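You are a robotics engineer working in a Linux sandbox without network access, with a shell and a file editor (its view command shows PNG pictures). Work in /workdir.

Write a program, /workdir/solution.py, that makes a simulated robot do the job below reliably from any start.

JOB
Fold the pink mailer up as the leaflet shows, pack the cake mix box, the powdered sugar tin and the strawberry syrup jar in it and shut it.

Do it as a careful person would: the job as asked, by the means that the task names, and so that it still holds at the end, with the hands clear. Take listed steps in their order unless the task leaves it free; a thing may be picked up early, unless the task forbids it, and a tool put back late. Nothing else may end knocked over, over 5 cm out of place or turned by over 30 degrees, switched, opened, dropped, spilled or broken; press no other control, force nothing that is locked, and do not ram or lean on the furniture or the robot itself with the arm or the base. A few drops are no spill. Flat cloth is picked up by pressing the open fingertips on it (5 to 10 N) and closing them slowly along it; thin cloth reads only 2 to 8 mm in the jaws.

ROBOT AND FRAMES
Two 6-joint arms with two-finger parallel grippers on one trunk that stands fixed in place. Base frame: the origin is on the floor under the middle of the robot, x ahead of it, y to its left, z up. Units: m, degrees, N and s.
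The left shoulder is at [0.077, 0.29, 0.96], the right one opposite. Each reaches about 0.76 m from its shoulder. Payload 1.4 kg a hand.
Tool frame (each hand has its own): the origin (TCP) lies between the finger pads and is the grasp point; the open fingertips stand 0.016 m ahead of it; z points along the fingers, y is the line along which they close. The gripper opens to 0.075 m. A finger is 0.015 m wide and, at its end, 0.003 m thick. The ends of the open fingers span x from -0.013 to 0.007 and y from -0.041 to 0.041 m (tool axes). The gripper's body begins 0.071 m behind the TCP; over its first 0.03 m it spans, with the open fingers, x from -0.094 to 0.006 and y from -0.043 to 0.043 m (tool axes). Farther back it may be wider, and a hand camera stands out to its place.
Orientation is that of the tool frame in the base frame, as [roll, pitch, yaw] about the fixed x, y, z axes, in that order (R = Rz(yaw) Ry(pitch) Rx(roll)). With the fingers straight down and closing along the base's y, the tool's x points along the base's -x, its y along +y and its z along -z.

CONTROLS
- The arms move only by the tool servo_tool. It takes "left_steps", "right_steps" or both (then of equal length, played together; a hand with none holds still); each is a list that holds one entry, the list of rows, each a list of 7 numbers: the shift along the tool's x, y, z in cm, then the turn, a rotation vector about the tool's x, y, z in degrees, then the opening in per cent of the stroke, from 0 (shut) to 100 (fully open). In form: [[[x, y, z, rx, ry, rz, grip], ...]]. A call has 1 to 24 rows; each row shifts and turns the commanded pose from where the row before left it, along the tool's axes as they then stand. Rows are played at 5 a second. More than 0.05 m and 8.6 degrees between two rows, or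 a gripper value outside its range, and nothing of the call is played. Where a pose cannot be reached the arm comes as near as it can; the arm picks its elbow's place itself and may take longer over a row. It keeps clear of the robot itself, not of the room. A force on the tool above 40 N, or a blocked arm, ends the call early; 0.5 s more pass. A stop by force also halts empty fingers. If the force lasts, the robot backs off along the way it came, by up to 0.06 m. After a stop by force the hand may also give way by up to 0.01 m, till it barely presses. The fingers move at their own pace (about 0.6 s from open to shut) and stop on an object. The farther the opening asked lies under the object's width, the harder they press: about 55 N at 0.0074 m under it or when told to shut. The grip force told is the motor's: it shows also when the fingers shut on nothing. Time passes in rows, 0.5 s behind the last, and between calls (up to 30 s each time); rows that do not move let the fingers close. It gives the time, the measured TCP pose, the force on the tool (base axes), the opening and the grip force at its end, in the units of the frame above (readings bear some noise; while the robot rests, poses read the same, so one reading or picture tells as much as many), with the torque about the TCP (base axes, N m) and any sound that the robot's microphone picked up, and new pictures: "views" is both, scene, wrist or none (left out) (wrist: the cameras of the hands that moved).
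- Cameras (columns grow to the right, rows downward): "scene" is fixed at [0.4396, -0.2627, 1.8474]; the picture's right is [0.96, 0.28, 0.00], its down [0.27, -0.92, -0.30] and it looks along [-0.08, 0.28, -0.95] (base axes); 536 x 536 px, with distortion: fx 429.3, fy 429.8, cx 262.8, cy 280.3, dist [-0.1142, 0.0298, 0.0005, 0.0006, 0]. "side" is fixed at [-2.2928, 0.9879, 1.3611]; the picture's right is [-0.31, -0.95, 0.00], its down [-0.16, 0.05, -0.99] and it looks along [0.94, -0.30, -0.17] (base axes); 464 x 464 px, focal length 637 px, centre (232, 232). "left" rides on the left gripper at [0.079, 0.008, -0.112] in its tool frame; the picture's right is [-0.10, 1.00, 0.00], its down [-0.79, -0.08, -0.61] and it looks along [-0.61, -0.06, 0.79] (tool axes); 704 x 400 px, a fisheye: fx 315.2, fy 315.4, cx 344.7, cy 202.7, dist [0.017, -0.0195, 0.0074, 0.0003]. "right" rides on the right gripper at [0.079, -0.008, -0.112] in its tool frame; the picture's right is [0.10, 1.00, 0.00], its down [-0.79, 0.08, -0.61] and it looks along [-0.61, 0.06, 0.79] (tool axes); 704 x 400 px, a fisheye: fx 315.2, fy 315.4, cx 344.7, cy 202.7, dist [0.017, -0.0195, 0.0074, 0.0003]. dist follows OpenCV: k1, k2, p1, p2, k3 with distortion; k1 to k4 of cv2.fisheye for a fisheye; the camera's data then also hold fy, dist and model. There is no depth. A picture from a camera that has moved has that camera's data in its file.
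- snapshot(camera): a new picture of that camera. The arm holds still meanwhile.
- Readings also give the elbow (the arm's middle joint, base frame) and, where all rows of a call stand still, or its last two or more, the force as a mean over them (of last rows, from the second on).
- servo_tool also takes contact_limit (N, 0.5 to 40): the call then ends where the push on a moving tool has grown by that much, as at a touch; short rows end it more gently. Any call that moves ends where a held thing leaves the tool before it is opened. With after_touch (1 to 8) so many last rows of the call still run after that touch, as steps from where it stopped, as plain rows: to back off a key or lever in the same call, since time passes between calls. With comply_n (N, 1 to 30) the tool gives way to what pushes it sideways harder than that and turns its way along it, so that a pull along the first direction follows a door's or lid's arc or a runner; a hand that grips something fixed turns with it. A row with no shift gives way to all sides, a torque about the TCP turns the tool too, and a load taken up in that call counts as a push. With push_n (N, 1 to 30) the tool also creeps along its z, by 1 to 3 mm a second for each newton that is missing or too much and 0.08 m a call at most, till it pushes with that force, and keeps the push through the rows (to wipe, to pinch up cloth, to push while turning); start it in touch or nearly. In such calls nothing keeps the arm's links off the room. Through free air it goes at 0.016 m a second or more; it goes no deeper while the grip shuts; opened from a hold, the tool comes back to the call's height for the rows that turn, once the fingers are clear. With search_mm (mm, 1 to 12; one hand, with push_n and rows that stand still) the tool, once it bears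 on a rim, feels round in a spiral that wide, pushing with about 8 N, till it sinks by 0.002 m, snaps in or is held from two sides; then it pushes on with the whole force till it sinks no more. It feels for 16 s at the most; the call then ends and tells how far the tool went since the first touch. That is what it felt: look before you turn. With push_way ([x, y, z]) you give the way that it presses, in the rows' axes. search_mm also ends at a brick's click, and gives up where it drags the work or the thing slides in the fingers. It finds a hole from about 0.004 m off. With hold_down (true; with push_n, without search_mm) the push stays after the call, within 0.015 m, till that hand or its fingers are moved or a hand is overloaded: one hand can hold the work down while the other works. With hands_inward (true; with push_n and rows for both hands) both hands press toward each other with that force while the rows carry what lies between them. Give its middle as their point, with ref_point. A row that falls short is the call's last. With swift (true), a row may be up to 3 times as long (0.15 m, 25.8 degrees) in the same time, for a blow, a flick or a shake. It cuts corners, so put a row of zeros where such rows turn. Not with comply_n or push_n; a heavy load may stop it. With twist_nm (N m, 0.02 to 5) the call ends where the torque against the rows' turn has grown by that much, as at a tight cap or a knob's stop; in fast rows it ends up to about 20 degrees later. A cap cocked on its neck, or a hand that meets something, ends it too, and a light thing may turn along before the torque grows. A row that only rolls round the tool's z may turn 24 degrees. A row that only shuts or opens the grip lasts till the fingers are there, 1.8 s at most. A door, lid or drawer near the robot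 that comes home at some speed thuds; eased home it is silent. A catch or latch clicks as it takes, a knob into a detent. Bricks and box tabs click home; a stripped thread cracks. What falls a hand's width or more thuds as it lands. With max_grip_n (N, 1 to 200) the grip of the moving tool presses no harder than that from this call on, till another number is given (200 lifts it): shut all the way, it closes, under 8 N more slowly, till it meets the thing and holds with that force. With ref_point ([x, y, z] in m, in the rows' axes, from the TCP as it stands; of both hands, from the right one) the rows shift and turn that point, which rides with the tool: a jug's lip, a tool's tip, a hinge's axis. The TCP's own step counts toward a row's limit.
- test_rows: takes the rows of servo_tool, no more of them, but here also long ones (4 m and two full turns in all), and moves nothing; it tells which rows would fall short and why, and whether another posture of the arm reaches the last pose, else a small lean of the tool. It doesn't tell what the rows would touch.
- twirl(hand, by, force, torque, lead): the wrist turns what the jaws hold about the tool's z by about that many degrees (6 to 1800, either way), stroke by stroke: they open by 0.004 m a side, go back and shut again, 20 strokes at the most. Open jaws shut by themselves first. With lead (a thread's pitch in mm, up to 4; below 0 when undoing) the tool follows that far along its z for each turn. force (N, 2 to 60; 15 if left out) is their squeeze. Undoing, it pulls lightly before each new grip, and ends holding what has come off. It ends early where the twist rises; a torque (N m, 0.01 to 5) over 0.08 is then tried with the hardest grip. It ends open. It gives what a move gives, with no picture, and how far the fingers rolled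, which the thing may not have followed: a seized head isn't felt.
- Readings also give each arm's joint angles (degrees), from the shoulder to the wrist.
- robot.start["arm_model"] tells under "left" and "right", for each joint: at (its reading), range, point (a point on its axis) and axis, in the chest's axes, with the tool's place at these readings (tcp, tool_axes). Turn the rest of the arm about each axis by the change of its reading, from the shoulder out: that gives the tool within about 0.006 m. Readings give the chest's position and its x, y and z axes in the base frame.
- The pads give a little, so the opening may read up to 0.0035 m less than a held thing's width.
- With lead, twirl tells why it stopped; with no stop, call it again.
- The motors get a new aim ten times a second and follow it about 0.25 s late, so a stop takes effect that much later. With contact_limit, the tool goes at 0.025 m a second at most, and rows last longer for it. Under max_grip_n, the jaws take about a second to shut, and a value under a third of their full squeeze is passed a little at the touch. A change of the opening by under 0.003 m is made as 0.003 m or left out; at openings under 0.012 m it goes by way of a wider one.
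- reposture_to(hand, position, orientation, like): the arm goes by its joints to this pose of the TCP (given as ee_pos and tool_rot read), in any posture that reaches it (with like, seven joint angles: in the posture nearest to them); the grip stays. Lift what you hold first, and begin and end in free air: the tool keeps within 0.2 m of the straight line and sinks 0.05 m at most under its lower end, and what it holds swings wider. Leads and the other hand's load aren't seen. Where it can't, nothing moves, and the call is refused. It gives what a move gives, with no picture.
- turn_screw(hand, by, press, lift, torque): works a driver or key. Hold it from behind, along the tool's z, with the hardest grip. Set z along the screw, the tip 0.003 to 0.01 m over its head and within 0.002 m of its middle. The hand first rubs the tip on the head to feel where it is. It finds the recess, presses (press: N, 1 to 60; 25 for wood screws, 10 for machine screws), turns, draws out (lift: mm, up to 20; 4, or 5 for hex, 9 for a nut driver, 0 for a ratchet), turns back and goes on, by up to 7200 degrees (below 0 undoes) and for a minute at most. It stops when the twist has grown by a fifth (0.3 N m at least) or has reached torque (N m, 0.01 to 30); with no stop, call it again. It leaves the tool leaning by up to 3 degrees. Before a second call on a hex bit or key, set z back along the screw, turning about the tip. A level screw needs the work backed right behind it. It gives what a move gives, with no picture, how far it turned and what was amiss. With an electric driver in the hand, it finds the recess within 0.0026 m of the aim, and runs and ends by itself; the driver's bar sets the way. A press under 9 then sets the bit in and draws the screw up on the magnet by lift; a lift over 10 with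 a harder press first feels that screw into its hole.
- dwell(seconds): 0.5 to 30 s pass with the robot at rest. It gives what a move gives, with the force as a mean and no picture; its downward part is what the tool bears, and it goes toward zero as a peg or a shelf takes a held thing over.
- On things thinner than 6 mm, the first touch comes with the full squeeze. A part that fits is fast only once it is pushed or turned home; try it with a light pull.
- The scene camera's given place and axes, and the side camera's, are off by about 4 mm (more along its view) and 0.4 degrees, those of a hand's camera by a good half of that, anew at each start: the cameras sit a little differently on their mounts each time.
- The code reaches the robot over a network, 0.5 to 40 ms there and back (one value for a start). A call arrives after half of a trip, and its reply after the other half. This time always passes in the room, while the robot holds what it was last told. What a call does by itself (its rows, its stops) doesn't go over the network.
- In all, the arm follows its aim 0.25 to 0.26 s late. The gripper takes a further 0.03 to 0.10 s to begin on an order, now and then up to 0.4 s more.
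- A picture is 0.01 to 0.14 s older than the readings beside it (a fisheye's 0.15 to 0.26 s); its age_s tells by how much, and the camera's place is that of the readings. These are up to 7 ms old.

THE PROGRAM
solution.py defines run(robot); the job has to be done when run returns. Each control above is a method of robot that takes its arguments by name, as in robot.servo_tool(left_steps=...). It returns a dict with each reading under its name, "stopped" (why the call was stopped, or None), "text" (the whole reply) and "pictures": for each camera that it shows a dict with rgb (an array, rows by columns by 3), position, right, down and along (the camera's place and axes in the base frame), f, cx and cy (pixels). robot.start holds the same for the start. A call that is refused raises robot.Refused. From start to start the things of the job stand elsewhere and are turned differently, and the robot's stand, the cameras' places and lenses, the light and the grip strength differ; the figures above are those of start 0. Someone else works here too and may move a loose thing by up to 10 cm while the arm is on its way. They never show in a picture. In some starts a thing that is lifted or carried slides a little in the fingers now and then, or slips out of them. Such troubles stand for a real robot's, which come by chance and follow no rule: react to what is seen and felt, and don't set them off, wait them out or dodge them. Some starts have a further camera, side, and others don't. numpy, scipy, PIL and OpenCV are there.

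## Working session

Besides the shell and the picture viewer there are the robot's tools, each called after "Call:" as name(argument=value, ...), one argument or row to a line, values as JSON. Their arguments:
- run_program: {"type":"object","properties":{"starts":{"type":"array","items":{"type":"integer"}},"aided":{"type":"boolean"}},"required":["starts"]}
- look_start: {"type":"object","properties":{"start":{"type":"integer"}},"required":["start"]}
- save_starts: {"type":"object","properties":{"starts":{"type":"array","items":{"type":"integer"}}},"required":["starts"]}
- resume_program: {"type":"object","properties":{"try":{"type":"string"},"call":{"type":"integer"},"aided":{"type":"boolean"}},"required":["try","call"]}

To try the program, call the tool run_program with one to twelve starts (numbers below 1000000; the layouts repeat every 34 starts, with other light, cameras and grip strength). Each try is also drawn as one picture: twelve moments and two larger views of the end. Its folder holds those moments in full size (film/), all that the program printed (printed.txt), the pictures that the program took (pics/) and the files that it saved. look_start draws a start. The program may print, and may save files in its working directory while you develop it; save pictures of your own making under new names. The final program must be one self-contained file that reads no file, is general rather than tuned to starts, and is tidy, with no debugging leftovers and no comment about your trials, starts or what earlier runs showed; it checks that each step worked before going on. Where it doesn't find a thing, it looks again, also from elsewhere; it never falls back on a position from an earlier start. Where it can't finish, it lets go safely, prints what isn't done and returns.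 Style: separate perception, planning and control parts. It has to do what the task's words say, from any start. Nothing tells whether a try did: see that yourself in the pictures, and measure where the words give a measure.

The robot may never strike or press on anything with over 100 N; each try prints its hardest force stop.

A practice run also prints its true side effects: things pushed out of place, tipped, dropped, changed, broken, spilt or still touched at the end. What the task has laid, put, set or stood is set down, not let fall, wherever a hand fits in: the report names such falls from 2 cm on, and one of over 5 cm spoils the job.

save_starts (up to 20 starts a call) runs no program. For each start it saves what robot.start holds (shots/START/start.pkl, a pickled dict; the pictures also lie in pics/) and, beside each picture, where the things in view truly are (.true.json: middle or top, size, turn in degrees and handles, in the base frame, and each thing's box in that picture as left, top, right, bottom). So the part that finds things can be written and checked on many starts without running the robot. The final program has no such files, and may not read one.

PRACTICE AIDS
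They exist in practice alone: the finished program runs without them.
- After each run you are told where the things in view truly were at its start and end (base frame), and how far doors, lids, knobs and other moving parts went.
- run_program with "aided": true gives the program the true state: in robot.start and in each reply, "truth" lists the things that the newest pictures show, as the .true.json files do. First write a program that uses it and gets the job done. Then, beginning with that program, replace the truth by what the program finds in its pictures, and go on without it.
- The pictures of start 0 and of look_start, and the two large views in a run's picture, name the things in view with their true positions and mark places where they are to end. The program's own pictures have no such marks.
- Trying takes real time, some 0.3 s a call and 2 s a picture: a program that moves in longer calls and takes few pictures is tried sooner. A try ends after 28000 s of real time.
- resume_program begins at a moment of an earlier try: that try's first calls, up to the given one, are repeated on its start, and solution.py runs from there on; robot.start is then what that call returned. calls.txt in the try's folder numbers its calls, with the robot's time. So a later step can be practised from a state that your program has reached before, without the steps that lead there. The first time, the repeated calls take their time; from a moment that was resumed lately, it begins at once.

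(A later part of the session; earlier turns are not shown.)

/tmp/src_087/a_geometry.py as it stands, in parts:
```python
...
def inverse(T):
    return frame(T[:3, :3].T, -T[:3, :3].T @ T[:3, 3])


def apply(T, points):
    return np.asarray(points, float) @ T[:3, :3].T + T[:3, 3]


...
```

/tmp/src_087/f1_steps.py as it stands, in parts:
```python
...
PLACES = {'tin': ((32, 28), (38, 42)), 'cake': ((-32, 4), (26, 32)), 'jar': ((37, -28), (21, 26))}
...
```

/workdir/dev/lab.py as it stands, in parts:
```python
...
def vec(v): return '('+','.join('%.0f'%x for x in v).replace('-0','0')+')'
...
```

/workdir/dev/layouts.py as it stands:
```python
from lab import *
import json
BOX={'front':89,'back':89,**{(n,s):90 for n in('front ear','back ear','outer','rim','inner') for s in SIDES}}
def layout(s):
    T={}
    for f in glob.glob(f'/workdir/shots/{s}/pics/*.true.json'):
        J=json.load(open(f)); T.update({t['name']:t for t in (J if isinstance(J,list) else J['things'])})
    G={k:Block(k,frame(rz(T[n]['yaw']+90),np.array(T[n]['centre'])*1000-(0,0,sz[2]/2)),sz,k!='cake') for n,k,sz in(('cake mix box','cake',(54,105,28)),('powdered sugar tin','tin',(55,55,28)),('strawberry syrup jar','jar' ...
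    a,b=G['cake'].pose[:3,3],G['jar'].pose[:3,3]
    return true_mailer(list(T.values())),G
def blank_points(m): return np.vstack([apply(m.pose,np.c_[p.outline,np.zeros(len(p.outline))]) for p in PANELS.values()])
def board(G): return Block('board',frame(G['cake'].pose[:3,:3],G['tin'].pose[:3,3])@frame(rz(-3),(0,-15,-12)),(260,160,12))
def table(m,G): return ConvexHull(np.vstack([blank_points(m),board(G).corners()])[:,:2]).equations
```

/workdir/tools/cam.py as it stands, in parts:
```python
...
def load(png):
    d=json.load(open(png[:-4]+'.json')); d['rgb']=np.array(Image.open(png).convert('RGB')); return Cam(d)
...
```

```bash
cd /workdir; cat dev/st.py; cat > /tmp/s1.py <<'E'
import sys; sys.path.insert(0,'/workdir/dev')
from lab import *
import lab
for d in sorted(glob.glob('/workdir/runs/08[468]_*')):
    fs=sorted(glob.glob(d+'/st_*.pkl'),key=lambda f:float(f.split('st_')[-1][:-4])); out=''; order=[]
    for f in fs:
        try: arms,m,n,things,tr,greys,count,pl,k,more=pickle.load(open(f,'rb'))
        except Exception as e: out='ERR'; break
        for b in pl['blocks']:
            if b.packed is not None and b.name not in order:
                order.append(b.name); t=[t for n,t in things.items() if b.name in n.split() and 'centre' in t][0]
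                p=apply(inverse(m.pose),np.array(t['centre'])*1000)
                out+=' %s true%s est%s'%(b.name,vec(np.r_[p[:2]-PLACES[b.name][0],p[2]-3-b.size[2]/2]),vec(b.packed[:2,3]-PLACES[b.name][0]))
    if out: print(d[-12:],out)
E
python3 /tmp/s1.py; for s in 210 213 227; do echo "## $s"; sed -n '/^== 1[123] /,/^== 14 /p' runs/088_start$s/log.txt | cut -c1-150 | grep -v "do not reach" | tail -42; done
```

```text
from lab import *
def load_state(run,t=None):
    fs=sorted(glob.glob('/workdir/runs/%s*/st_*.pkl'%run),key=lambda f:float(f.split('st_')[-1][:-4]))
    f=fs[-1] if t is None else min(fs,key=lambda f:abs(float(f.split('st_')[-1][:-4])-t))
    arms,m,n,things,tracker,greys,count,pl,k,more=pickle.load(open(f,'rb'))
    p=Planner(arms); vars(p).update(pl); p.truth=m; p.tracker=tracker; return p
084_start119  cake true(-4,5,0) est(-3,3) tin true(-3,9,0) est(-3,9) jar true(0,4,0) est(1,4)
084_start125  cake true(-2,2,0) est(-1,3) tin true(3,9,0) est(1,10)
084_start126  jar true(2,1,0) est(1,1)
084_start127  jar true(-5,1,0) est(-5,0) tin true(-1,9,0) est(-1,9) cake true(-3,6,0) est(-3,3)
084_start130  jar true(-5,1,0) est(-10,-2) tin true(1,5,0) est(0,5) cake true(0,1,0) est(-2,0)
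084_start132  jar true(1,2,0) est(-1,0) cake true(4,6,0) est(3,5) tin true(1,7,0) est(0,6)
086_start137  cake true(1,0,0) est(2,0) tin true(4,2,0) est(4,2) jar true(2,-1,0) est(1,-1)
086_start138  cake true(2,0,0) est(0,-2) jar true(1,-1,0) est(1,-1) tin true(1,3,0) est(0,3)
086_start139  cake true(-5,2,0) est(-6,1) jar true(1,-11,0) est(0,-13) tin true(0,1,0) est(-1,0)
086_start140  cake true(2,0,0) est(1,0) jar true(2,-2,0) est(-2,-3) tin true(0,0,0) est(0,0)
086_start141  cake true(3,-1,0) est(3,-3) tin true(2,-2,0) est(1,-3) jar true(1,-5,0) est(0,-4)
086_start142  jar true(5,1,0) est(5,2) tin true(0,0,0) est(-2,0)
086_start143  cake true(3,0,0) est(4,-3) tin true(3,-1,0) est(2,-2)
086_start144  cake true(-3,0,0) est(-3,0) tin true(-5,3,0) est(-7,2) jar true(-2,1,0) est(-2,0)
086_start146  cake true(4,3,0) est(5,3) tin true(3,2,0) est(2,2) jar true(0,-2,0) est(-3,-4)
086_start147  cake true(1,2,0) est(1,2) tin true(4,-2,0) est(3,-3) jar true(-1,-1,0) est(-1,1)
086_start150  jar true(0,-2,0) est(-2,-3) tin true(6,-1,0) est(6,-2)
088_start189  cake true(4,0,0) est(3,-2) tin true(5,-3,0) est(4,-3)
088_start191  cake true(-3,3,0) est(-3,2) tin true(1,0,0) est(0,0) jar true(-2,-2,0) est(-2,-2)
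088_start210  jar true(-2,-3,0) est(-3,-2) tin true(1,-1,0) est(0,-1)
088_start211  cake true(1,2,0) est(2,-1) tin true(5,-1,0) est(3,-1) jar true(4,-1,0) est(2,0)
088_start213  cake true(3,-2,0) est(2,-1) tin true(2,4,0) est(2,3)
088_start218  jar true(-1,-14,0) est(-1,-15) tin true(3,4,0) est(3,3) cake true(0,2,0) est(-1,2)
088_start227  cake true(2,-3,0) est(2,-3)
088_start228  jar true(2,-2,0) est(2,-3) tin true(0,2,0) est(-1,2) cake true(1,1,0) est(0,1)
088_start229  jar true(2,-4,0) est(2,-4) tin true(2,2,0) est(2,2) cake true(2,1,0) est(3,0)
## 210
== 11 pack[] t=632 call 652 cpu 108
   find board 084r 0.53 (584,-87,52,0) d(-16,2)
   find cake 084r 0.63 (631,-24,52,12) d(-23,0)
   find tin 084r 0.71 (573,-81,52,12) d(-12,2)
   find jar 084r 0.89 (545,-162,52,12) d(-10,4)
   find jar 085r 0.90 (543,-163,52,12) d(-12,3)
 -659  packR jar 1.00 (260,161,38) cam-110 lean(-7,-20) || (37,-24,29) cam-90 lean(0,-21)
   find jar 086r 0.88 (556,-160,52,3) d(1,6)
     taken  R e(6,-8,9) F(0,1,0) w40 | ba=89
   087  li-3 | 
     put  R e(0,0,-2) F(-1,-1,0) w40 | 
   find jar 089r 1.48 (349,55,72,3) d(-4,5)
669 s: done with packing the goods, transfer
== 12 pack[] t=669 call 706 cpu 110
   find tin 090r 0.75 (582,-79,52,12) d(-3,4)
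 -710  packR tin 1.00 (175,203,23) cam-70 lean(13,-36) || (32,35,14) cam-90 lean(0,-38)
   find tin 091r 0.77 (582,-76,52,8) d(-3,7)
     taken  R e(4,-3,3) F(0,0,0) w54 | 
     put  R e(-2,0,2) F(0,-1,3) w54 | 
   find tin 094r 0.72 (407,59,33,3) d(-4,6)
709 s: done with packing the goods, transfer
== 13 pack[] t=709 call 759 cpu 111
   find cake 095r 0.81 (648,-17,57,12) d(-6,6)
 -765  nudgeR cake 0.25 (177,274,25) cam-160 lean(16,-37) || (135,297,25) cam-160 lean(16,-37)
   find cake 096r 0.64 (649,-16,54,5) d(-5,7)
   find cake 097r 0.79 (665,13,75,5) d(0,8)
   find cake 097r 0.82 (659,9,74,12) d(-6,4)
 -785  nudgeR cake 0.40 (146,303,25) cam-158 lean(21,-45) || (99,312,25) cam-158 lean(21,-45)
   find cake 098r 0.78 (661,14,74,8) d(-4,9)
   find cake 099r 0.61 (654,30,-84,8) d(-21,-12)
   find cake 099r 0.60 (667,45,-90,0) d(-8,3)
   find cake 100r 0.67 (665,50,85,0) d(-10,8)
   find cake 101r 0.66 (671,56,89,0) d(-4,14)
   find cake 102l 0.93 (679,46,102,0) d(4,4)
   find cake 103l 0.86 (680,44,101,0) d(5,2)
   find cake 104l 0.88 (674,39,113,0) d(-1,-3)
   find cake 105r 0.67 (673,56,89,0) d(-2,14)
   find cake 106l 0.93 (675,44,106,0) d(0,2)
   find cake 107r 0.70 (678,60,91,0) d(3,18)
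Stopped: the cake could not be packed. Not done: packing the goods, folding a wing, shutting the lid, putting the board back
END t=802 M(383,86,-88.7) ba=89 r.baea=90 r.ou=90 fr=89 l.baea=90 r.ri=80 l.ou=90 r.frea=90 l.ri=93 l.frea=90 r.in=99 l.in=87
## 213
   find cake 078r 0.81 (560,-161,-120,12) d(-3,2)
 -638  fetchR cake 0.62 (221,187,23) cam-119 lean(13,-7) || (220,167,23) cam-103 lean(15,-3)
   find cake 079r 0.91 (561,-161,-119,8) d(-2,2)
     taken  R e(-1,0,2) F(3,-2,0) w55 | 
   080 FAILED 080r:0/0 | 
     put  R e(0,-6,-3) F(0,-1,3) w54 | 
   find cake 081r 0.82 (534,-160,-105,12) d(-2,2)
 -685  packR cake 0.80 (221,165,23) cam-104 lean(-6,-25) || (-32,9,14) cam-90 lean(0,-26)
   find cake 082r 0.91 (533,-159,-104,8) d(-3,3)
     taken  R e(1,0,5) F(0,0,1) w52 | 
   083  d(-5,5,0) | 
     put  R e(-1,0,1) F(0,0,0) w52 | 
   find cake 085r 1.47 (383,93,-90,3) d(-3,2)
690 s: done with packing the goods, shove, transfer, transfer
== 12 pack[] t=690 call 728 cpu 106
   find tin 086r 0.79 (619,-95,58,12) d(-5,0)
 -732  packR tin 1.00 (152,248,23) cam-61 lean(18,-33) || (32,35,14) cam-90 lean(0,-38)
   find tin 087r 0.72 (620,-95,58,8) d(-4,0)
     taken  R e(2,0,-3) F(3,-2,-1) w54 | 
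     put  R e(-2,1,3) F(0,1,2) w54 | 
   089  d(-4,0,0) | 
   find tin 090r 0.79 (409,29,29,3) d(-5,1)
730 s: done with packing the goods, transfer
== 13 pack[] t=730 call 779 cpu 108
   find jar 091r 0.86 (637,-7,58,12) d(-7,2)
 -785  fetchR jar 0.87 (62,265,38) cam-61 lean(20,-37) || (197,191,38) cam-71 lean(13,-40)
   find jar 092r 0.91 (646,-3,58,7) d(2,6)
     taken  R e(0,-1,-4) F(-1,2,2) w44 | 
   093  093r:78/103 c(70,231,-17) d(66,231,-17) | 
     put  R e(-2,2,-4) F(0,-1,0) w44 | 
   find jar 094r 0.91 (552,-145,48,12) d(-9,-1)
 -832  fetchR jar 0.98 (384,231,38) cam56 lean(0,0) || (275,-25,26) cam-102 lean(0,0)
   find jar 095r 0.86 (558,-140,48,7) d(-3,4)
     taken  R e(0,1,-2) F(-2,0,3) w44 | 
!! 790.7 row 21 (right hand): the held thing left the tool
791 s: transfer broke off: stopped in row 21 (right hand): the held thing left the tool; the commanded pose is now the measured one
   find jar 096l 0.10 (362,7,-84,0) d(-37,35)
   find jar 097l 0.10 (362,7,-84,0) d(-37,35)
   find jar 098l 0.15 (362,7,-84,0) d(-37,35)
   find jar 099l 0.11 (362,7,-84,0) d(-37,35)
Stopped: the jar is not to be seen. Not done: packing the goods, folding a wing, shutting the lid, putting the board back
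END t=807 M(320,100,-117.1) r.in=86 r.ri=93 r.ou=90 r.frea=90 fr=90 ba=90 r.baea=90 l.ou=90 l.frea=90 l.baea=90 l.ri=79 l.in=100
## 227
739 s: transfer broke off: the jaws missed the cake
   find cake 090r 0.86 (572,-83,132,-6) d(-5,-8)
   find cake 090r 0.85 (567,-86,132,0) d(-10,-11)
 -826  packR cake 0.93 (174,182,11) cam-50 lean(17,-20) || (-32,9,14) cam-90 lean(0,-26)
   find cake 091r 0.89 (572,-85,131,-6) d(-5,-10)
     taken  R e(-1,-2,5) F(0,0,0) w52 | 
   092  d(-1,-5,-1) fl+5 | 
     put  R e(-1,-2,0) F(1,-1,2) w52 | 
   093  fl+5 | 
   find cake 094r 1.45 (385,119,92,3) d(-2,-8)
786 s: done with packing the goods, transfer, transfer, transfer, transfer, transfer
== 12 pack[] t=786 call 879 cpu 90
   find tin 095r 0.76 (696,-249,-32,12) d(-18,-10)
 -883  packR tin 1.00 (346,309,23) cam-94 lean(-2,-38) || (32,35,14) cam-90 lean(0,-38)
   find tin 096r 0.70 (702,-252,-32,5) d(-12,-13)
     taken  R e(9,5,34) F(-2,-2,0) w0 | 
805 s: transfer broke off: the jaws missed the tin
   find tin 097r 0.81 (702,-250,-32,5) d(-12,-12)
   find tin 097r 0.75 (695,-251,-32,12) d(-19,-13)
 -907  packR tin 0.96 (349,308,23) cam-94 lean(-2,-38) || (32,35,14) cam-90 lean(0,-38)
   find tin 098r 0.71 (705,-250,-32,4) d(-9,-12)
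     taken  R e(-8,-7,-8) F(2,2,0) w53 | 
!! 826.5 row 3 (right hand): the held thing left the tool
826 s: transfer broke off: stopped in row 3 (right hand): the held thing left the tool; the commanded pose is now the measured one
   find tin 099r 0.73 (687,-258,-32,12) d(-20,-13)
 -939  packR tin 0.98 (352,300,23) cam-73 lean(11,-36) || (32,35,14) cam-90 lean(0,-38)
   find tin 100r 0.69 (697,-258,-32,4) d(-10,-13)
     taken  R e(0,-1,0) F(3,1,0) w54 | 
   101  fl+5 | 
     put  R e(-12,18,16) F(2,-3,10) w54 | M(403,104,-87)
   find tin 102l 0.42 (435,73,-50,3) d(-2,-9)
   find tin 103l 0.42 (432,74,-50,3) d(-5,-8)
   find tin 104l 0.42 (435,74,-50,3) d(-2,-8)
   find tin 105l 0.42 (435,74,-50,3) d(-2,-8)
   find tin 106l 0.43 (432,77,-50,3) d(-5,-5)
   find tin 107l 0.42 (438,74,-50,3) d(1,-8)
   find tin 108l 0.42 (438,74,-50,3) d(1,-8)
   find tin 109l 0.42 (434,78,-50,3) d(-3,-4)
   find tin 110l 0.42 (440,74,-50,3) d(3,-8)
   find tin 111l 0.42 (435,76,-50,3) d(-2,-6)
Stopped: the tin could not be packed. Not done: packing the goods, folding a wing, shutting the lid, putting the board back
END t=894 M(404,104,-87.4) l.ou=90 l.ri=94 fr=89 ba=89 l.baea=90 l.frea=90 l.in=86 r.ou=90 r.baea=90 r.frea=90 r.ri=79 r.in=100
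```

```bash
cd /workdir; sed -n '/^== 11 /,/^== 12 /p' runs/088_start227/log.txt | cut -c1-130 | head -36; sed -n '/^== 0 /,/^== 1 /p' runs/088_start227/log.txt | cut -c1-130; sed -n '/^class Tracker/,/^def /p' src/d_perception.py | sed -n '1,75p'
```

```text
== 11 pack[] t=619 call 663 cpu 81
   find board 079r 0.51 (701,-242,-32,0) d(-16,-18)
   find cake 079r 0.82 (629,-195,152,12) d(-15,-15)
   find tin 079r 0.71 (695,-253,-32,12) d(-19,-14)
   find jar 079r 0.89 (771,-272,-32,12) d(-29,-16)
   find cake 080r 0.87 (630,-192,152,12) d(-14,-12)
 -670  fetchR cake 0.87 (280,243,23) cam-30 lean(36,-21) || (146,173,11) cam-6 lean(42,-4)
   find cake 081r 0.89 (635,-193,151,4) d(-9,-13)
     taken  R e(0,-2,1) F(-3,-2,-1) w52 | ba=89
!! 638.5 row 3 (right hand): the held thing left the tool
638 s: transfer broke off: stopped in row 3 (right hand): the held thing left the tool; the commanded pose is now the measured one
   find cake 082r 0.84 (630,-193,151,12) d(-14,-13)
 -698  fetchR cake 0.60 (281,243,23) cam-30 lean(36,-21) || (146,173,11) cam-6 lean(42,-4)
   find cake 083r 0.89 (636,-193,152,4) d(-8,-13)
     taken  R e(1,2,2) F(-1,0,0) w52 | 
   084  d(1,-14,-1) | 
     put  R e(-4,4,3) F(0,0,0) w52 | 
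   find cake 085r 0.87 (555,-60,175,0) d(-10,-15)
 -743  fetchR cake 0.31 (140,163,11) cam-24 lean(42,-6) || (164,192,11) cam-56 lean(33,-27)
   find cake 086r 0.89 (560,-59,175,-5) d(-5,-14)
     taken  R e(-1,0,0) F(1,-1,0) w57 | 
   087  d(-4,-12,-1) fr+3 fl+5 r.wi+3 | 
     put  R e(1,8,5) F(0,-2,0) w57 | 
   find cake 088r 0.86 (585,-82,143,0) d(-11,-15)
 -794  packR cake 0.67 (170,200,11) cam-39 lean(20,-16) || (-32,9,14) cam-90 lean(0,-26)
   find cake 089r 0.89 (591,-79,143,-6) d(-5,-12)
     taken  R e(4,-18,15) F(3,3,14) w0 | 
739 s: transfer broke off: the jaws missed the cake
   find cake 090r 0.86 (572,-83,132,-6) d(-5,-8)
   find cake 090r 0.85 (567,-86,132,0) d(-10,-11)
 -826  packR cake 0.93 (174,182,11) cam-50 lean(17,-20) || (-32,9,14) cam-90 lean(0,-26)
   find cake 091r 0.89 (572,-85,131,-6) d(-5,-10)
     taken  R e(-1,-2,5) F(0,0,0) w52 | 
   092  d(-1,-5,-1) fl+5 | 
     put  R e(-1,-2,0) F(1,-1,2) w52 | 
   093  fl+5 | 
== 0 get_bearings[] t=0 call 0 cpu 0
   001  c(76,131,66) d(6,2,-1) | M(419,130,-23)
   003  c(-3,-11,-1) d(3,-10,-2) | 
   find leaflet 008r 0.64 (779,345,-49,0)
   find board 008r 0.55 (692,-244,-33,0)
   find cake 008r 0.85 (628,-199,151,12) d(-16,-19)
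   find tin 008r 0.65 (693,-257,-33,12) d(-21,-18)
   find jar 008r 0.85 (771,-277,-33,12) d(-29,-21)
!? 27.8 r (row 14: the arm would meet the other arm; short by 0.005 m and 4.0 degrees; another 
!? 27.8 r (row 14: the arm would meet the other arm; short by 0.004 m and 3.0 degrees; another 
!? 27.8 r (row 15: the arm would meet the other arm; short by 0.005 m and 3.0 degrees; another 
   find leaflet 018r 0.63 (772,343,-47,0)
   find board 018r 0.55 (691,-239,-32,0)
   find cake 018r 0.85 (628,-196,152,12) d(-16,-16)
   find tin 018r 0.65 (693,-253,-32,12) d(-21,-14)
   find jar 018r 0.85 (772,-272,-32,12) d(-28,-16)
   find board 019r 0.51 (703,-243,-32,0)
   find cake 019r 0.81 (632,-195,152,12) d(-12,-15)
   find tin 019r 0.71 (699,-254,-32,12) d(-15,-15)
   find jar 019r 0.90 (776,-273,-32,12) d(-24,-17)
51 s: done with finding the things
== 1 fold[('inner', 1)] t=51 call 37 cpu 20
class Tracker:
    """Keeps the mailer's place, its creases' angles and the errors of both arms in one estimate with a
    covariance, and corrects it by the edges that the hands' cameras show."""

    ERRORS = {hand: slice(len(NAMES) + 2 + 15 * k, len(NAMES) + 17 + 15 * k) for k, hand in enumerate(HANDS)}
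    NUDGE = np.r_[.1, .1, .02, [.1] * (len(NAMES) - 1), ARM_DOUBT / 200, ARM_DOUBT / 200]

    def __init__(self):
        self.state = np.r_[350, 0, -90, np.zeros(len(NAMES) + 29)]
        self.cov = np.diag(np.r_[20, 20, 4, [.3] * (len(NAMES) - 1), ARM_DOUBT, ARM_DOUBT] ** 2)
        self.random = np.random.default_rng(0)
        self.locked = set()     # creases that can no longer move

    def mailer(self, state=None):
        state = self.state if state is None else state
        return Mailer(frame(rz(state[2]), (*state[:2], TABLE)), dict(zip(NAMES[1:], state[3:])))

    def camera(self, view, state=None):
        return view.camera((self.state if state is None else state)[self.ERRORS[view.arm.hand]])

    def outline(self, view, panels=None, state=None):
        return Outline(view, self.mailer(state), self.camera(view, state), panels)

    def shaken(self, shift_by, turn_by, bend_by=0.0, pose=None):
        """Allows for the mailer having been pushed, to about `pose` if that is given."""
        if pose is not None:
            self.state[:3] = *pose[:2, 3], heading(pose)
        doubt = np.r_[shift_by, shift_by, turn_by, [bend_by * (name not in self.locked) for name in NAMES[1:]]]
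        self.cov[np.diag_indices(len(doubt))] += doubt ** 2

    def bent(self, name, angle, doubt):
        """Forgets what was known of a crease, and expects it at this angle."""
        k = 2 + NAMES.index(name)
        self.cov[k] = self.cov[:, k] = 0
        self.state[k], self.cov[k, k] = angle, doubt ** 2

    def lock(self, names):
        """These creases stand square for good."""
        for name in names:
            self.bent(name, 90, 0.3)
            self.locked.add(name)

    def anchor(self):
        """Ties the room's frame to the left arm's foot, so that it cannot drift from under what was found in it."""
        k = np.array([0, 6, 7])
        ties = self.ERRORS['left'].start + k
        self.cov -= self.cov[:, ties] @ np.linalg.solve(self.cov[np.ix_(ties, ties)] + np.diag(ARM_DRIFT[k] ** 2), self.cov[ties])

    def fit(self, views, guess, prior, cov):
        """The state and covariance that the views lead to from a prior, searched from `guess`."""
        state, information = guess.copy(), 0
        for widest, tries, reach in ((1, 8, 50), (0.5, 3, 25), (0.15, 0, 10), (0.03, 0, 6)):
            outlines = [o for o in (self.outline(view, None, state) for view in views) if len(o.at)]
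            if not outlines:
                break
            nudged = [(s, self.mailer(s)) for s in state + np.diag(self.NUDGE)]
            slopes = np.hstack([[((o.pixels(mailer, self.camera(o.view, s)) - o.at) * o.normal).sum(1) for s, mailer in nudged]
                                for o in outlines]).T / self.NUDGE
            offsets, strengths = map(np.vstack, zip(*[o.candidates(reach) for o in outlines]))
            noise = np.hypot(0.7, 0.5 / np.concatenate([o.pixel for o in outlines]))
            starts = [(0 * state, widest), (0 * state, widest / 3)]
            starts += [(widest * change, widest / 2) for change in self.random.multivariate_normal(0 * state, cov, tries)]
            change, information = match_edges(slopes, offsets, strengths, noise, cov, prior - state, starts)
            state += change
        cov = np.linalg.inv(np.linalg.inv(cov) + information)
        return state, (cov + cov.T) / 2

    def correct(self, views, loose=(), reach=130, spin=35):
        """Takes in what the views show, and tells whether the mailer was made out in them. The `loose`
        creases may stand at any angle; if need be, the mailer is sought up to `reach` and `spin` away."""
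        for view in views:
            k = np.arange(len(self.cov))[self.ERRORS[view.arm.hand]]
            self.cov[k, k] += ARM_DRIFT ** 2
        results = []
        for attempt in range(7):
```

```bash
cd /workdir; sed -n '/^    def correct/,$p' src/d_perception.py; sed -n '/^== 3 /,$p' runs/088_start197/log.txt | cut -c1-150
```

```text
    def correct(self, views, loose=(), reach=130, spin=35):
        """Takes in what the views show, and tells whether the mailer was made out in them. The `loose`
        creases may stand at any angle; if need be, the mailer is sought up to `reach` and `spin` away."""
        for view in views:
            k = np.arange(len(self.cov))[self.ERRORS[view.arm.hand]]
            self.cov[k, k] += ARM_DRIFT ** 2
        results = []
        for attempt in range(7):
            prior, cov = self.state.copy(), self.cov.copy()
            guess = self.random.multivariate_normal(prior, cov * (attempt > 0))
            if attempt % 2:
                guess = prior = self.search(views[attempt // 2:][:1] or views, reach, spin)
                cov[:3, :3] += np.diag([25, 25, 6]) ** 2
            state, after = self.fit(views, guess, prior, cov)
            for name in [*loose, *self.doubtful(views, state)]:
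                k, angle = 2 + NAMES.index(name), self.scan(views, name, state)
                found, due = self.support(views, family(name), np.r_[state[:k], angle, state[k + 1:]])
                if abs(angle - state[k]) > 5 and (name in loose or found > max(0.7 * due, self.support(views, family(name), state)[0] + 8)):
                    state[k] = prior[k] = angle
                    cov[k, k] += 4 ** 2
                    state, after = self.fit(views, state, prior, cov)
            found, due = np.transpose([self.support([view], None, state) for view in views])
            results.append(((found - 0.55 * due).sum() - 10 * (attempt % 2), ((found + 8) / (due + 8)).min(), found.sum(), state, after))
            _, share, count, state, after = max(results, key=lambda r: r[0])
            if count > 40 and share > (0.85 if attempt < 2 else 0.75):
                break
        if count > 30 and share > 0.62:
            self.state, self.cov = state, after
            return True
        return False

    def support(self, views, panels=None, state=None):
        """How many points of these panels' rims show where they should, and how many should."""
        found = np.concatenate([self.outline(view, panels, state).found() for view in views])
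        return found.sum(), len(found)

    def doubtful(self, views, state):
        """The creases whose panels do not show where they should, while most of the mailer does."""
        outlines = [self.outline(view, None, state) for view in views]
        panel, found = np.concatenate([o.panel for o in outlines]), np.concatenate([o.found() for o in outlines])
        return [name for k, name in enumerate(NAMES) if k and name not in self.locked and (panel == k).sum() >= 10 and
                found[panel == k].mean() < 0.45 < found.mean()]

    def scan(self, views, name, state):
        """The angle of a crease at which most of its panels' edges show, all else being as in `state`.
        Edges that other panels account for tell nothing."""
        k, panels, angles = 2 + NAMES.index(name), family(name), np.arange(-80, 181, 3.)
        scores = -0.12 * np.minimum(np.abs(angles - self.state[k]), 25) - 0.02 * np.abs(angles - self.state[k])
        for view in views:
            frames, camera = np.array(list(self.mailer(state).frames().values())), self.camera(view, state)
            others = view.project(apply(inverse(camera), rim_points(frames)[~np.isin(RIM_PANEL, panels)]))
            for i, angle in enumerate(angles):
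                outline = self.outline(view, panels, np.r_[state[:k], angle, state[k + 1:]])
                found = outline.found()
                scores[i] += 0.6 * (cdist(outline.at[found], others).min(1) > 6).sum() - 0.4 * (~found).sum()
        return angles[np.argmax(scores)]

    def search(self, views, reach, spin):
        """The state in which the mailer best covers what is pink, up to `reach` and `spin` from where it was."""
        mailer = self.mailer()
        frames = np.array(list(mailer.frames().values()))
        grid = np.array(list(product(range(-300, 301, 24), range(-180, 381, 24), [0])), float)
        card = np.vstack([apply(F, grid[outside(grid, lines) < -4]) for F, lines in zip(frames, EDGES)])
        table = apply(mailer.pose, grid)
        table = table[cdist(table, card).min(1) < 60]
        marks = []
        for view in views:
            bare = np.isinf(cast(frames, self.camera(view)[:3, 3], table).min(0))
            signs = np.r_[np.ones(len(card)), -np.ones(bare.sum()) * 0.7]
            marks.append((apply(inverse(mailer.pose), np.vstack([card, table[bare]])), signs,
                          cv2.blur((2 * view.pink - 1) * view.free, (7, 7))))

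        def scores(places):
            total = 0
            for view, (points, signs, image) in zip(views, marks):
                total = total + read_map(image, view.project(carried(inverse(self.camera(view)) @ poses_of(places, TABLE), points))) @ signs
            return total

        places = self.state[:3] + self.random.uniform(-1, 1, (int(8 * reach + 25 * spin), 3)) * (reach, reach, spin)
        return np.r_[climb(scores, places, np.outer((25, 15, 8, 4), (1, 1, 0.3)), self.random), self.state[3:]]


# ---------------------------------------------------------------------------------------------
# Perception: the goods, their board and the leaflet
# ---------------------------------------------------------------------------------------------

def marks_of(block):
    """What a thing looks like: (colour, weight, points, their normals), in its own frame."""
    x, y, height = block.size
    top = np.array(list(product(np.linspace(-.4, .4, 5) * x, np.linspace(-.4, .4, 7) * y, [height])))
    top = top[outside(top, block.edges) < -4]
    rim, normals = block.ring(height)
    around, up = rim + 8 * normals, np.array([[0, 0, 1.]])

    def sides(*heights, axes=(0, 1)):
        chosen = np.abs(normals[:, axes]).any(1)
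        return np.vstack([block.ring(z)[0][chosen] for z in heights]), np.vstack([normals[chosen]] * len(heights))

    def printed(xs, ys):
        return apply(SHEET, list(product(xs, ys, [0]))), SHEET[None, :3, 2]

    return {'leaflet': [('pink', 1.3, *printed(np.add.outer((-135, 0, 135), (-35, 0, 35)).ravel(), (42, 68))),
                        ('pink', 1, *printed((-135, 0, 135), (135, 155, 230))),
                        ('pink', -1.5, *printed((-290, -250, -205, -68, 68, 205, 250, 290), (40, 70, 145, 230))),
                        ('pink', -1.5, *printed(range(-180, 181, 45), (-45, -15, 8, 103)))],
            'board': [('wood', 1.4, top, up), ('wood', 1, rim - 8 * normals, up), ('wood', -1.2, around, up)],
            'tin': [('white', 0.5, top, up), ('blue', 0.4, rim - 1.5 * normals, up), ('white', -0.2, around, up), ('blue', 2, *sides(6, 14, 22))],
            'jar': [('gold', 1, top, up), ('gold', -0.8, rim + 6 * normals, unit(up - normals)), ('red', 0.7, *sides(29)), ('gold', -1, *sides(5, 20))],
            'cake': [('cream', 1, top[top[:, 0] < 12], up), ('red', 0.6, top[top[:, 0] > 12], up),
                     ('cream', -0.5, around, up), ('cream', -0.3, top[top[:, 0] > 14], up), ('red', 0.5, *sides(6, 22, axes=[0]))]}[block.name]


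def find_block(block, view, reach, spin, random, rise=0):
    """Seeks a thing by its colours round where it was, and then lays its edges onto those in the picture; for that,
    it may lie about `rise` higher or lower. Gives the thing, and how well the view shows it there (about 1 if in full)."""
    z, marks, camera, eye = block.pose[2, 3], marks_of(block), inverse(view.camera()), view.camera()[:3, 3]
    maps = {name: cv2.blur(view.colour(name), (3, 3)) for name in {m[0] for m in marks}}

    def posed(places):
        """Poses for places (x, y, heading) that go on along the line of sight till they are higher by their fourth number."""
        poses = poses_of(places[:, :3], z)
        rays = eye - poses[:, :3, 3] - (0, 0, block.size[2] / 2)
        poses[:, :3, 3] += rays * places[:, 3:] / rays[:, 2:]
        return poses

    def likeness(places):
        poses, score, full = camera @ posed(places), 0, 0
        for name, weight, points, normals in marks:
            local = carried(poses, points)
            facing = ramp(((carried(poses, points + normals) - local) * unit(local)).sum(-1), -0.1, -0.35)
            score = score + weight * (read_map(maps[name], view.project(local)) * facing).mean(1)
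            full = full + max(weight, 0) * facing.mean(1)
        return score / np.maximum(full, 0.8)

    scale = np.array([1, 1, 0 if block.round else 1, 0])
    count = int(np.clip(300 + 60 * reach ** 2 / block.size[0] ** 2 * (1 if block.round else 1 + spin / 30), 0, 6000))
    places = np.r_[place_of(block.pose), 0] + random.uniform(-1, 1, (count, 4)) * (reach, reach, spin, 0) * scale
    places[::2, 2] += 180 * (block.name == 'cake')
    place = climb(likeness, places, np.outer((.3, .12, .05), (block.size[0], block.size[0], 60, 0) * scale), random, 16)
    quality = likeness(place[None])[0]
    if block.name != 'leaflet' and quality > 0.2:
        image, (one, other) = np.log(view.rgb + 0.08), edge_pairs(block, view, posed(place[None])[0])

        def sharpness(places):
            a, b = (view.project(carried(camera @ posed(places), points)) for points in (one, other))
            step = np.linalg.norm(read_map(image, a) - read_map(image, b), axis=-1)
            return ((step / (step + 0.5) * read_map(view.free, a) * read_map(view.free, b)).mean(1) + 0.3 * likeness(places) -
                    0.004 * (places[:, 3] / max(rise, 1)) ** 2)

        scale = scale + (0, 0, 0, rise / 3)
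        place = climb(sharpness, place + random.normal(0, 3, (600, 4)) * scale, np.outer((1.5, .8, .4, .25), scale), random, 8)
    return block.at(posed(place[None])[0]), quality


def edge_pairs(block, view, pose):
    """Pairs of points that a view shows on the two sides of a thing's edges."""
    eye = apply(inverse(pose), view.camera()[:3, 3])
    pairs = []
    if block.round:
        flanks = np.array([side * unit(np.cross(eye, (0, 0, 1))) for side in SIDES]).repeat(8, 0)
        points = flanks * block.size[0] / 2 + np.outer(np.tile(np.linspace(5, 25, 8), 2), (0, 0, 1))
        pairs.append([points + way * flanks * 1.3 * np.linalg.norm(eye) / view.focal[0] for way in SIDES])
    for height in [block.size[2], 0] + [LID_FOOT] * (block.name == 'jar'):
        points, normals = block.ring(height)
        rays = points - eye
        across = unit(np.cross(np.cross(normals, (0, 0, 1)), rays)) * 1.3 * np.linalg.norm(rays, axis=1)[:, None] / view.focal[0]
        shown = ((normals * unit(rays)).sum(1) < -0.1) | (height == block.size[2])
        pairs.append(np.array([points + across, points - across])[:, shown])
    return np.concatenate(pairs, axis=1)
== 3 fold['front'] t=104 call 96 cpu 21
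 -96  pinch_liftL 0.85 (30,-68,3) cam-0 lean(0,-2)
     shut  L e(3,-1,-5) F(-2,-5,23) w65 | 
     top 27  L e(-4,45,-6) F(0,-2,16) w40 | M(455,241,-120)
   027  c(15,-2,-1) | M(438,250,-121)
 -123  pinch_liftL 0.80 (30,-68,4) cam-0 lean(-8,-2)
     shut  L e(-1,-2,-6) F(1,-4,23) w65 | 
     top 16  L e(-2,8,-7) F(2,-5,19) w47 | 
   030  | M(436,255,-122)
 -150  pinch_liftL 0.85 (30,-68,3) cam-0 lean(0,-2)
     shut  L e(2,-3,-5) F(1,-6,23) w64 | 
     shut  L e(0,0,-5) F(-1,-7,23) w61 | M(442,253,-121)
     top 27  L e(-4,43,-7) F(2,-2,17) w36 | M(471,239,-121)
   033  c(18,-7,-1) | M(454,249,-122)
 -193  pinch_liftL 0.73 (30,-68,4) cam-180 lean(8,-2)
     shut  L e(4,-4,-5) F(0,-4,22) w62 | 
     shut  L e(6,-2,-5) F(0,-5,25) w56 | M(462,243,-123)
     top 0  L e(6,-2,-5) F(0,-5,25) w56 | 
   036  c(11,-6,0) | 
 -238  pinch_liftL 0.79 (30,-68,5) cam-180 lean(15,-2)
     shut  L e(3,-2,-5) F(2,-4,23) w65 | 
!! 270.7 row 4 (left hand): the force on the tool passed its limit at 40 N (the readings are from after the stop)
271 s: pinch_lift broke off: stopped in row 4 (left hand): the force on the tool passed its limit at 40 N (the readings are from after the stop); the 
REALIGN left True (np.float64(4.358026438240584), np.float64(1.1334069461017022))
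   039  c(26,-17,0) | M(490,224,-123)
 -265  pinch_liftL 0.62 (30,-68,5) cam-180 lean(15,-2)
     shut  L e(4,-3,-5) F(-1,-4,22) w66 | 
!! 301.4 row 3 (left hand): the force on the tool passed its limit at 40 N (the readings are from after the stop)
301 s: pinch_lift broke off: stopped in row 3 (left hand): the force on the tool passed its limit at 40 N (the readings are from after the stop); the 
REALIGN left True (np.float64(5.9299520596518045), np.float64(1.6402506723305894))
   042  c(20,-11,1) | M(509,213,-123)
Stopped: the front does not stay folded. Not done: raising the front wall, folding a back ear in, folding a front ear in, raising the back wall, rolli
END t=315 M(509,213,-122.7) r.in=18 l.in=16
```

```bash
cd /workdir; for d in runs/088_* runs/086_*; do echo -n "$(basename $d | cut -c10-) "; sed -n '1,/^== 3 /p' $d/log.txt | grep -o "M([-0-9,]*)" | tail -1 | tr '\n' ' '; sed -n '/^== 3 /,/^== 4 /p' $d/log.txt | grep -E "pinch_lift[LR]|top [0-9]|stand " | sed -E 's/^ -[0-9]+ +//; s/ +/ /g; s/pinch_lift//; s/\| *$//' | tr '\n' ';' | cut -c1-330; echo; done; sed -n 38,56p src/f1_steps.py; cat runs/087_start*/printed.txt | grep -E "creasing|front wall|back ear" | sed -E 's/.*done with //' | sort | uniq -c | sort -rn
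```

```text
189 M(344,112,-59) L 1.00 (30,-68,3) cam180 lean(0,-2); top 50 L e(1,3,5) F(0,-2,22) w66 | fr=49;

191 M(395,112,-78) L 0.95 (-30,-68,4) cam180 lean(-8,-2); top 50 L e(-2,19,0) F(0,0,18) w67 | M(410,116,-77) fr=45;

192 M(405,206,-93) L 0.85 (30,-68,3) cam-0 lean(0,-2); top 40 L e(-2,3,-1) F(-1,-6,18) w66 | fr=40;

197 M(422,251,-121) L 0.85 (30,-68,3) cam-0 lean(0,-2); top 27 L e(-4,45,-6) F(0,-2,16) w40 | M(455,241,-120);L 0.80 (30,-68,4) cam-0 lean(-8,-2); top 16 L e(-2,8,-7) F(2,-5,19) w47 ;L 0.85 (30,-68,3) cam-0 lean(0,-2); top 27 L e(-4,43,-7) F(2,-2,17) w36 | M(471,239,-121);L 0.73 (30,-68,4) cam-180 lean(8,-2); top 0 L e(6,-2,-5) F(0,-5,25) w56 ;L 0.

210 M(336,190,-69)  stand front (325,180,-60) 0.29 ;L 1.00 (30,-68,3) cam180 lean(0,-2); top 50 L e(-1,19,2) F(0,0,20) w63 | M(348,184,-60) fr=45;

211 M(379,166,-61) L 0.98 (-30,-68,3) cam180 lean(0,-2); top 50 L e(0,5,-4) F(0,-2,16) w69 | fr=47;

213 M(288,199,-71)  stand front (325,120,-60) 0.30 ;L 0.97 (30,-68,4) cam-180 lean(8,-2); top 50 L e(5,2,1) F(-1,-3,17) w66 | fr=49;

217 M(324,220,-74)  stand front (385,240,-100) 0.30 ;L 0.80 (-30,-68,4) cam-0 lean(-8,-2); top 40 L e(0,0,2) F(0,-4,20) w66 | fr=39;

218 M(394,153,-78) L 0.94 (30,-68,5) cam180 lean(-15,-2); top 50 L e(-2,2,7) F(0,-2,20) w65 | fr=48;

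227 M(402,99,-66) L 0.95 (-30,-68,4) cam180 lean(-8,-2); top 50 L e(1,3,11) F(0,-2,21) w64 | fr=49;

228 M(338,25,-67) L 0.81 (60,-68,3) cam180 lean(0,-2); top 40 L e(-2,4,-4) F(-1,-5,18) w69 | fr=39;

229 M(327,171,-89)  stand front (325,90,-60) 0.30 ; stand front (325,90,-60) 0.30 ;L 0.98 (30,-68,3) cam180 lean(0,-2); top 50 L e(2,3,0) F(0,-3,16) w69 | fr=49;

137 M(376,229,-109) L 0.83 (-30,-68,3) cam-0 lean(0,-2); top 40 L e(0,1,0) F(0,-5,19) w67 | fr=39;

138 M(394,108,-50) L 1.00 (30,-68,3) cam180 lean(0,-2); top 50 L e(-2,4,-8) F(-2,-4,14) w69 | fr=48;

139 M(329,43,-87)  stand front (325,0,-50) 0.30 ; stand front (325,0,-50) 0.30 ;L 0.97 (30,-68,4) cam-180 lean(8,-2); top 50 L e(4,5,1) F(-1,-2,18) w66 | fr=51;

140 M(372,141,-79)  stand front (325,120,-60) 0.30 ; stand front (325,120,-60) 0.30 ; stand front (325,120,-60) 0.30 ;L 0.97 (30,-68,4) cam-180 lean(8,-2); top 50 L e(-3,2,-8) F(-2,-4,14) w69 | fr=48;

141 M(334,175,-65)  stand front (385,180,-80) 0.30 ; stand front (385,180,-80) 0.30 ; stand front (385,180,-80) 0.30 ;L 0.85 (30,-68,3) cam180 lean(0,-2); top 40 L e(2,1,3) F(-1,-4,22) w65 | fr=39;

142 M(339,188,-69)  stand front (325,180,-60) 0.27 ;L 0.97 (30,-68,4) cam-180 lean(8,-2); top 16 L e(4,8,-7) F(-1,-4,19) w44 ;L 0.85 (60,-68,4) cam-180 lean(8,-2); top 50 L e(0,3,-3) F(-2,-2,15) w68 | fr=48;

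143 M(376,156,-64) L 0.98 (-30,-68,3) cam180 lean(0,-2); top 50 L e(0,17,-2) F(0,-1,19) w69 | M(388,163,-63) fr=48;

144 M(333,61,-66) L 0.96 (60,-68,3) cam180 lean(0,-2); top 50 L e(-3,2,2) F(0,-2,21) w69 | fr=49;

146 M(358,150,-72)  stand front (325,120,-60) 0.30 ;L 1.00 (30,-68,3) cam180 lean(0,-2); top 50 L e(0,20,-1) F(-1,0,18) w65 | M(355,132,-60) fr=46;

147 M(369,172,-62) L 1.00 (30,-68,3) cam180 lean(0,-2); top 50 L e(-2,2,0) F(-2,-3,17) w69 | fr=49;

149 M(323,215,-86)  stand front (385,210,-90) 0.30 ; stand front (385,210,-90) 0.30 ;L 0.85 (30,-68,3) cam180 lean(0,-2); top 40 L e(2,3,3) F(1,-4,21) w64 | fr=38;

150 M(385,168,-80) L 0.85 (30,-68,3) cam180 lean(0,-2); top 40 L e(7,32,-10) F(-1,1,15) w25 | M(400,167,-80) fr=3;



def pinch_lift_ways(mailer, name, along, camera, lean, top):
    """Open jaws across a flat panel: hover, set down, and roll about the inner tip to `top` degrees."""
    E, length = mailer.crease(name), PANELS[name].length
    inner = -1 if camera == 0 else 1
    width = min(OPEN, length + 5)
    pivot = E @ shift(along, width - length - (3.5 if name == 'front' else 7), CARD)
    down = way(pivot, (0, 0, 6 * abs(sin(lean))), camera, (lean, -2), width, inner, touch=(name,))
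    rolled = [replace(down, pose=pivot @ frame(rx(-a)) @ inverse(pivot) @ down.pose, angles={name: a}) for a in (0, top / 2, top)]
    return [down.moved(E, z=45), down] + [w.pressing(E, (0, 0, -n)) for w, n in zip(rolled, (20, 20, 14))]


def pinch_lift_plan(planner, name):
    places, tops = {'inner': (0, 20, -20), 'front': (30, -30, 60, -60), 'back ear': (0,)}[kind(name)], (50, 40, 32)
    return planner.best([Option(0.004 * abs(lean) + 0.65 * (abs(lean) > 15) + 0.015 * (tops[0] - top) + 0.02 * k, hand, pinch_lift_ways, name, along, camera, lean, top)
                         for hand, camera, lean, top, (k, along) in product(HANDS, (0, 180), (0, 8, -8, 15, -15, 24, -24), tops, enumerate(places))])


     18 creasing a side, pinch_lift
     16 folding a back ear in, pinch_lift, scoop
      7 raising the front wall, pinch_lift, scoop
      7 folding a back ear in, carry, pinch_lift, scoop
      3 creasing a side, drag, drag, pinch_lift
      2 raising the front wall, drag, pinch_lift, scoop
      1 raising the front wall, pinch_lift, scoop, scoop
      1 raising the front wall, pinch_lift, pinch_lift, scoop
      1 raising the front wall, pinch_lift, drag, scoop, scoop, scoop
      1 folding a back ear in, pinch_lift, carry, scoop
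      1 creasing a side, shove, drag, drag, pinch_lift
      1 creasing a side, pinch_lift, pinch_lift
      1 creasing a side, drag, drag, drag, drag, pinch_lift
```

```bash
cd /workdir; for d in runs/088_* runs/086_* runs/084_*; do sed -n '/^== 3 /,/^== 4 /p' $d/log.txt | grep -E "pinch_lift[LR]|top [0-9]|  shut " | sed -E 's/^ -[0-9]+ +pinch_lift([LR]) [0-9.]+ \([-0-9,]*\)/@\1/; s/ +/ /g; s/\|.*//; s/ [LR] e/e/' | tr '\n' ' ' | sed "s/@/\n$(basename $d | cut -c10-) /g"; done | sed -E 's/F\(([-0-9,]*)\)/F\1/g' | awk 'NF' | sort -t p -k4 | cut -c1-130; grep -n "LIFTED\b" src/*.py | head -3; grep -n "^LEAST" src/*.py; sed -n '/^== 3 /,/^== 4 /p' runs/086_start150/log.txt | cut -c1-120 | head -14
```

```text
102 L cam180 lean(-8,-2)  shute(-1,-4,-5) F0,-2,22 w64   top 50e(2,31,-11) F-2,1,14 w30  
102 L cam180 lean(0,-2)  shute(0,1,-5) F0,-6,24 w68   top 40e(0,3,-3) F-2,-5,18 w68  
111 L cam-180 lean(8,-2)  shute(3,5,-6) F1,-8,24 w70   top 50e(5,13,-14) F-1,-2,13 w50  
111 L cam180 lean(0,-2)  shute(-3,4,-5) F1,-9,24 w70   top 27e(-3,12,-9) F1,-1,17 w51  
114 L cam180 lean(0,-2)  shute(0,-4,-5) F0,-3,24 w63   shute(0,-1,-6) F-1,-6,25 w70   top 50e(-1,2,-3) F-1,-4,15 w69  
117 R cam-0 lean(0,-2)  shute(-1,-1,-6) F0,-2,23 w66   top 50e(-1,19,-2) F0,1,18 w65  
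119 L cam-180 lean(8,-2)  shute(5,-4,-5) F-2,-4,24 w60   shute(3,2,-5) F0,-6,25 w71   top 50e(4,2,-5) F-2,-3,15 w68  
125 L cam180 lean(-8,-2)  shute(2,-4,2) F-1,-3,28 w68   top 50e(3,2,8) F-1,-3,19 w68  
126 L cam180 lean(0,-2)  shute(-3,0,-4) F1,-6,25 w66   top 40e(-2,2,0) F-1,-5,18 w66  
127 L cam-180 lean(8,-2)  shute(1,2,-4) F-1,-5,25 w68   top 50e(1,5,-1) F-1,-2,17 w68  
130 L cam180 lean(0,-2)  shute(-1,-1,-4) F0,-2,24 w65   top 50e(0,23,0) F-1,-1,18 w64  
132 L cam180 lean(0,-2)  shute(0,1,-1) F0,-7,27 w69   top 50e(0,4,0) F-1,-2,17 w69  
137 L cam-0 lean(0,-2)  shute(0,-2,-3) F-1,-5,26 w68   top 40e(0,1,0) F0,-5,19 w67  
138 L cam180 lean(0,-2)  shute(-2,3,-8) F-1,-7,23 w71   top 50e(-2,4,-8) F-2,-4,14 w69  
139 L cam-180 lean(8,-2)  shute(3,1,-4) F-3,-4,24 w66   top 50e(4,5,1) F-1,-2,18 w66  
140 L cam-180 lean(8,-2)  shute(-2,2,-9) F-1,-5,24 w70   top 50e(-3,2,-8) F-2,-4,14 w69  
141 L cam180 lean(0,-2)  shute(1,-3,-3) F0,-4,27 w66   top 40e(2,1,3) F-1,-4,22 w65  
142 L cam-180 lean(8,-2)  shute(1,1,-5) F-2,-6,24 w68   top 50e(0,3,-3) F-2,-2,15 w68  
142 L cam-180 lean(8,-2)  shute(2,-3,-5) F0,-4,25 w63   shute(3,-1,-4) F1,-4,24 w63   top 16e(4,8,-7) F-1,-4,19 w44  
143 L cam180 lean(0,-2)  shute(0,2,-3) F1,-5,24 w70   top 50e(0,17,-2) F0,-1,19 w69  
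144 L cam180 lean(0,-2)  shute(-5,-2,-2) F1,-4,29 w69   top 50e(-3,2,2) F0,-2,21 w69  
146 L cam180 lean(0,-2)  shute(0,-2,-7) F0,-3,22 w67   top 50e(0,20,-1) F-1,0,18 w65  
147 L cam180 lean(0,-2)  shute(0,-1,-2) F0,-4,26 w70   top 50e(-2,2,0) F-2,-3,17 w69  
149 L cam180 lean(0,-2)  shute(3,-4,-2) F0,-3,26 w64   shute(1,-1,-2) F0,-6,27 w64   top 40e(2,3,3) F1,-4,21 w64  
150 L cam180 lean(0,-2)  shute(1,-2,-3) F0,-4,26 w66   top 40e(7,32,-10) F-1,1,15 w25  
189 L cam180 lean(0,-2)  shute(0,-3,-1) F-1,-3,32 w66   top 50e(1,3,5) F0,-2,22 w66  
191 L cam180 lean(-8,-2)  shute(-4,-1,-4) F1,-5,24 w68   top 50e(-2,19,0) F0,0,18 w67  
192 L cam-0 lean(0,-2)  shute(-3,0,-3) F-1,-4,24 w66   top 40e(-2,3,-1) F-1,-6,18 w66  
197 L cam-0 lean(-8,-2)  shute(-1,-2,-6) F1,-4,23 w65   top 16e(-2,8,-7) F2,-5,19 w47  
197 L cam-0 lean(0,-2)  shute(2,-3,-5) F1,-6,23 w64   shute(0,0,-5) F-1,-7,23 w61   top 27e(-4,43,-7) F2,-2,17 w36  
197 L cam-0 lean(0,-2)  shute(3,-1,-5) F-2,-5,23 w65   top 27e(-4,45,-6) F0,-2,16 w40  
197 L cam-180 lean(15,-2)  shute(3,-2,-5) F2,-4,23 w65  
197 L cam-180 lean(15,-2)  shute(4,-3,-5) F-1,-4,22 w66  
197 L cam-180 lean(8,-2)  shute(4,-4,-5) F0,-4,22 w62   shute(6,-2,-5) F0,-5,25 w56   top 0e(6,-2,-5) F0,-5,25 w56  
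210 L cam180 lean(0,-2)  shute(-1,-3,-4) F1,-3,26 w64   top 50e(-1,19,2) F0,0,20 w63  
211 L cam180 lean(0,-2)  shute(0,2,-4) F0,-4,23 w70   top 50e(0,5,-4) F0,-2,16 w69  
213 L cam-180 lean(8,-2)  shute(5,-2,-6) F0,-4,24 w66   top 50e(5,2,1) F-1,-3,17 w66  
217 L cam-0 lean(-8,-2)  shute(-1,-3,-4) F-2,-6,24 w66   top 40e(0,0,2) F0,-4,20 w66  
218 L cam180 lean(-15,-2)  shute(-2,-5,-1) F-1,-3,27 w65   top 50e(-2,2,7) F0,-2,20 w65  
227 L cam180 lean(-8,-2)  shute(0,-4,2) F0,-4,29 w65   top 50e(1,3,11) F0,-2,21 w64  
228 L cam180 lean(0,-2)  shute(-2,3,-4) F0,-8,25 w72   top 40e(-2,4,-4) F-1,-5,18 w69  
229 L cam180 lean(0,-2)  shute(2,-1,-2) F1,-3,24 w69   top 50e(2,3,0) F0,-3,16 w69  
src/f1_steps.py:6:LIFTED = 5          # from this angle on, a finger gets under a panel's edge
src/g_stands.py:49:            if mailer.angle(name) < LIFTED:
src/k_job.py:144:            elif stage == 'inner' or angle < LIFTED:
src/f1_steps.py:7:LEAST = {'inner': 9, 'front': 85, 'back ear': 81, 'front ear': 81, 'wing': 86}     # the angles at which panels must come to rest
== 3 fold['front'] t=117 call 95 cpu 35
 -95  pinch_liftL 0.85 (30,-68,3) cam180 lean(0,-2)
     shut  L e(1,-2,-3) F(0,-4,26) w66 | 
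     top 40  L e(7,32,-10) F(-1,1,15) w25 | M(400,167,-80) fr=3
   027  c(-21,-8,1) | M(364,161,-80) fr=6
 -120  scoopLR -0.33 (-30,-151,4) cam180 lean(0,-15) || (65,22,6) cam-95 lean(40,-6)
!? 151.7 l (row 20: the arm would meet the robot's body; short by 0.01 m and 5.0 degrees; no cle
!? 151.7 l (row 20: the arm would meet the robot's body; short by 0.008 m and 4.0 degrees; no cl
!? 151.7 l (row 20: the arm would meet the robot's body; short by 0.006 m and 4.0 degrees; no cl
!? 166.2 l (row 3: the arm would meet the robot's body; short by 0.004 m and 0.0 degrees; no cle
     above  L e(0,0,-2) F(-1,-2,0) w45 R e(0,-2,-1) F(1,1,1) w0 | 
     fold  L e(-1,7,2) F(-1,-4,5) w25 R e(5,-6,-12) F(1,1,24) w0 | M(369,163,-83) fr=136 r.frea=-3 l.frea=-3
!! 183.6  row 11: the arm would meet the other arm; short by 0.007 m and 0.0 degrees)
A move broke off: a pose could not be reached
```

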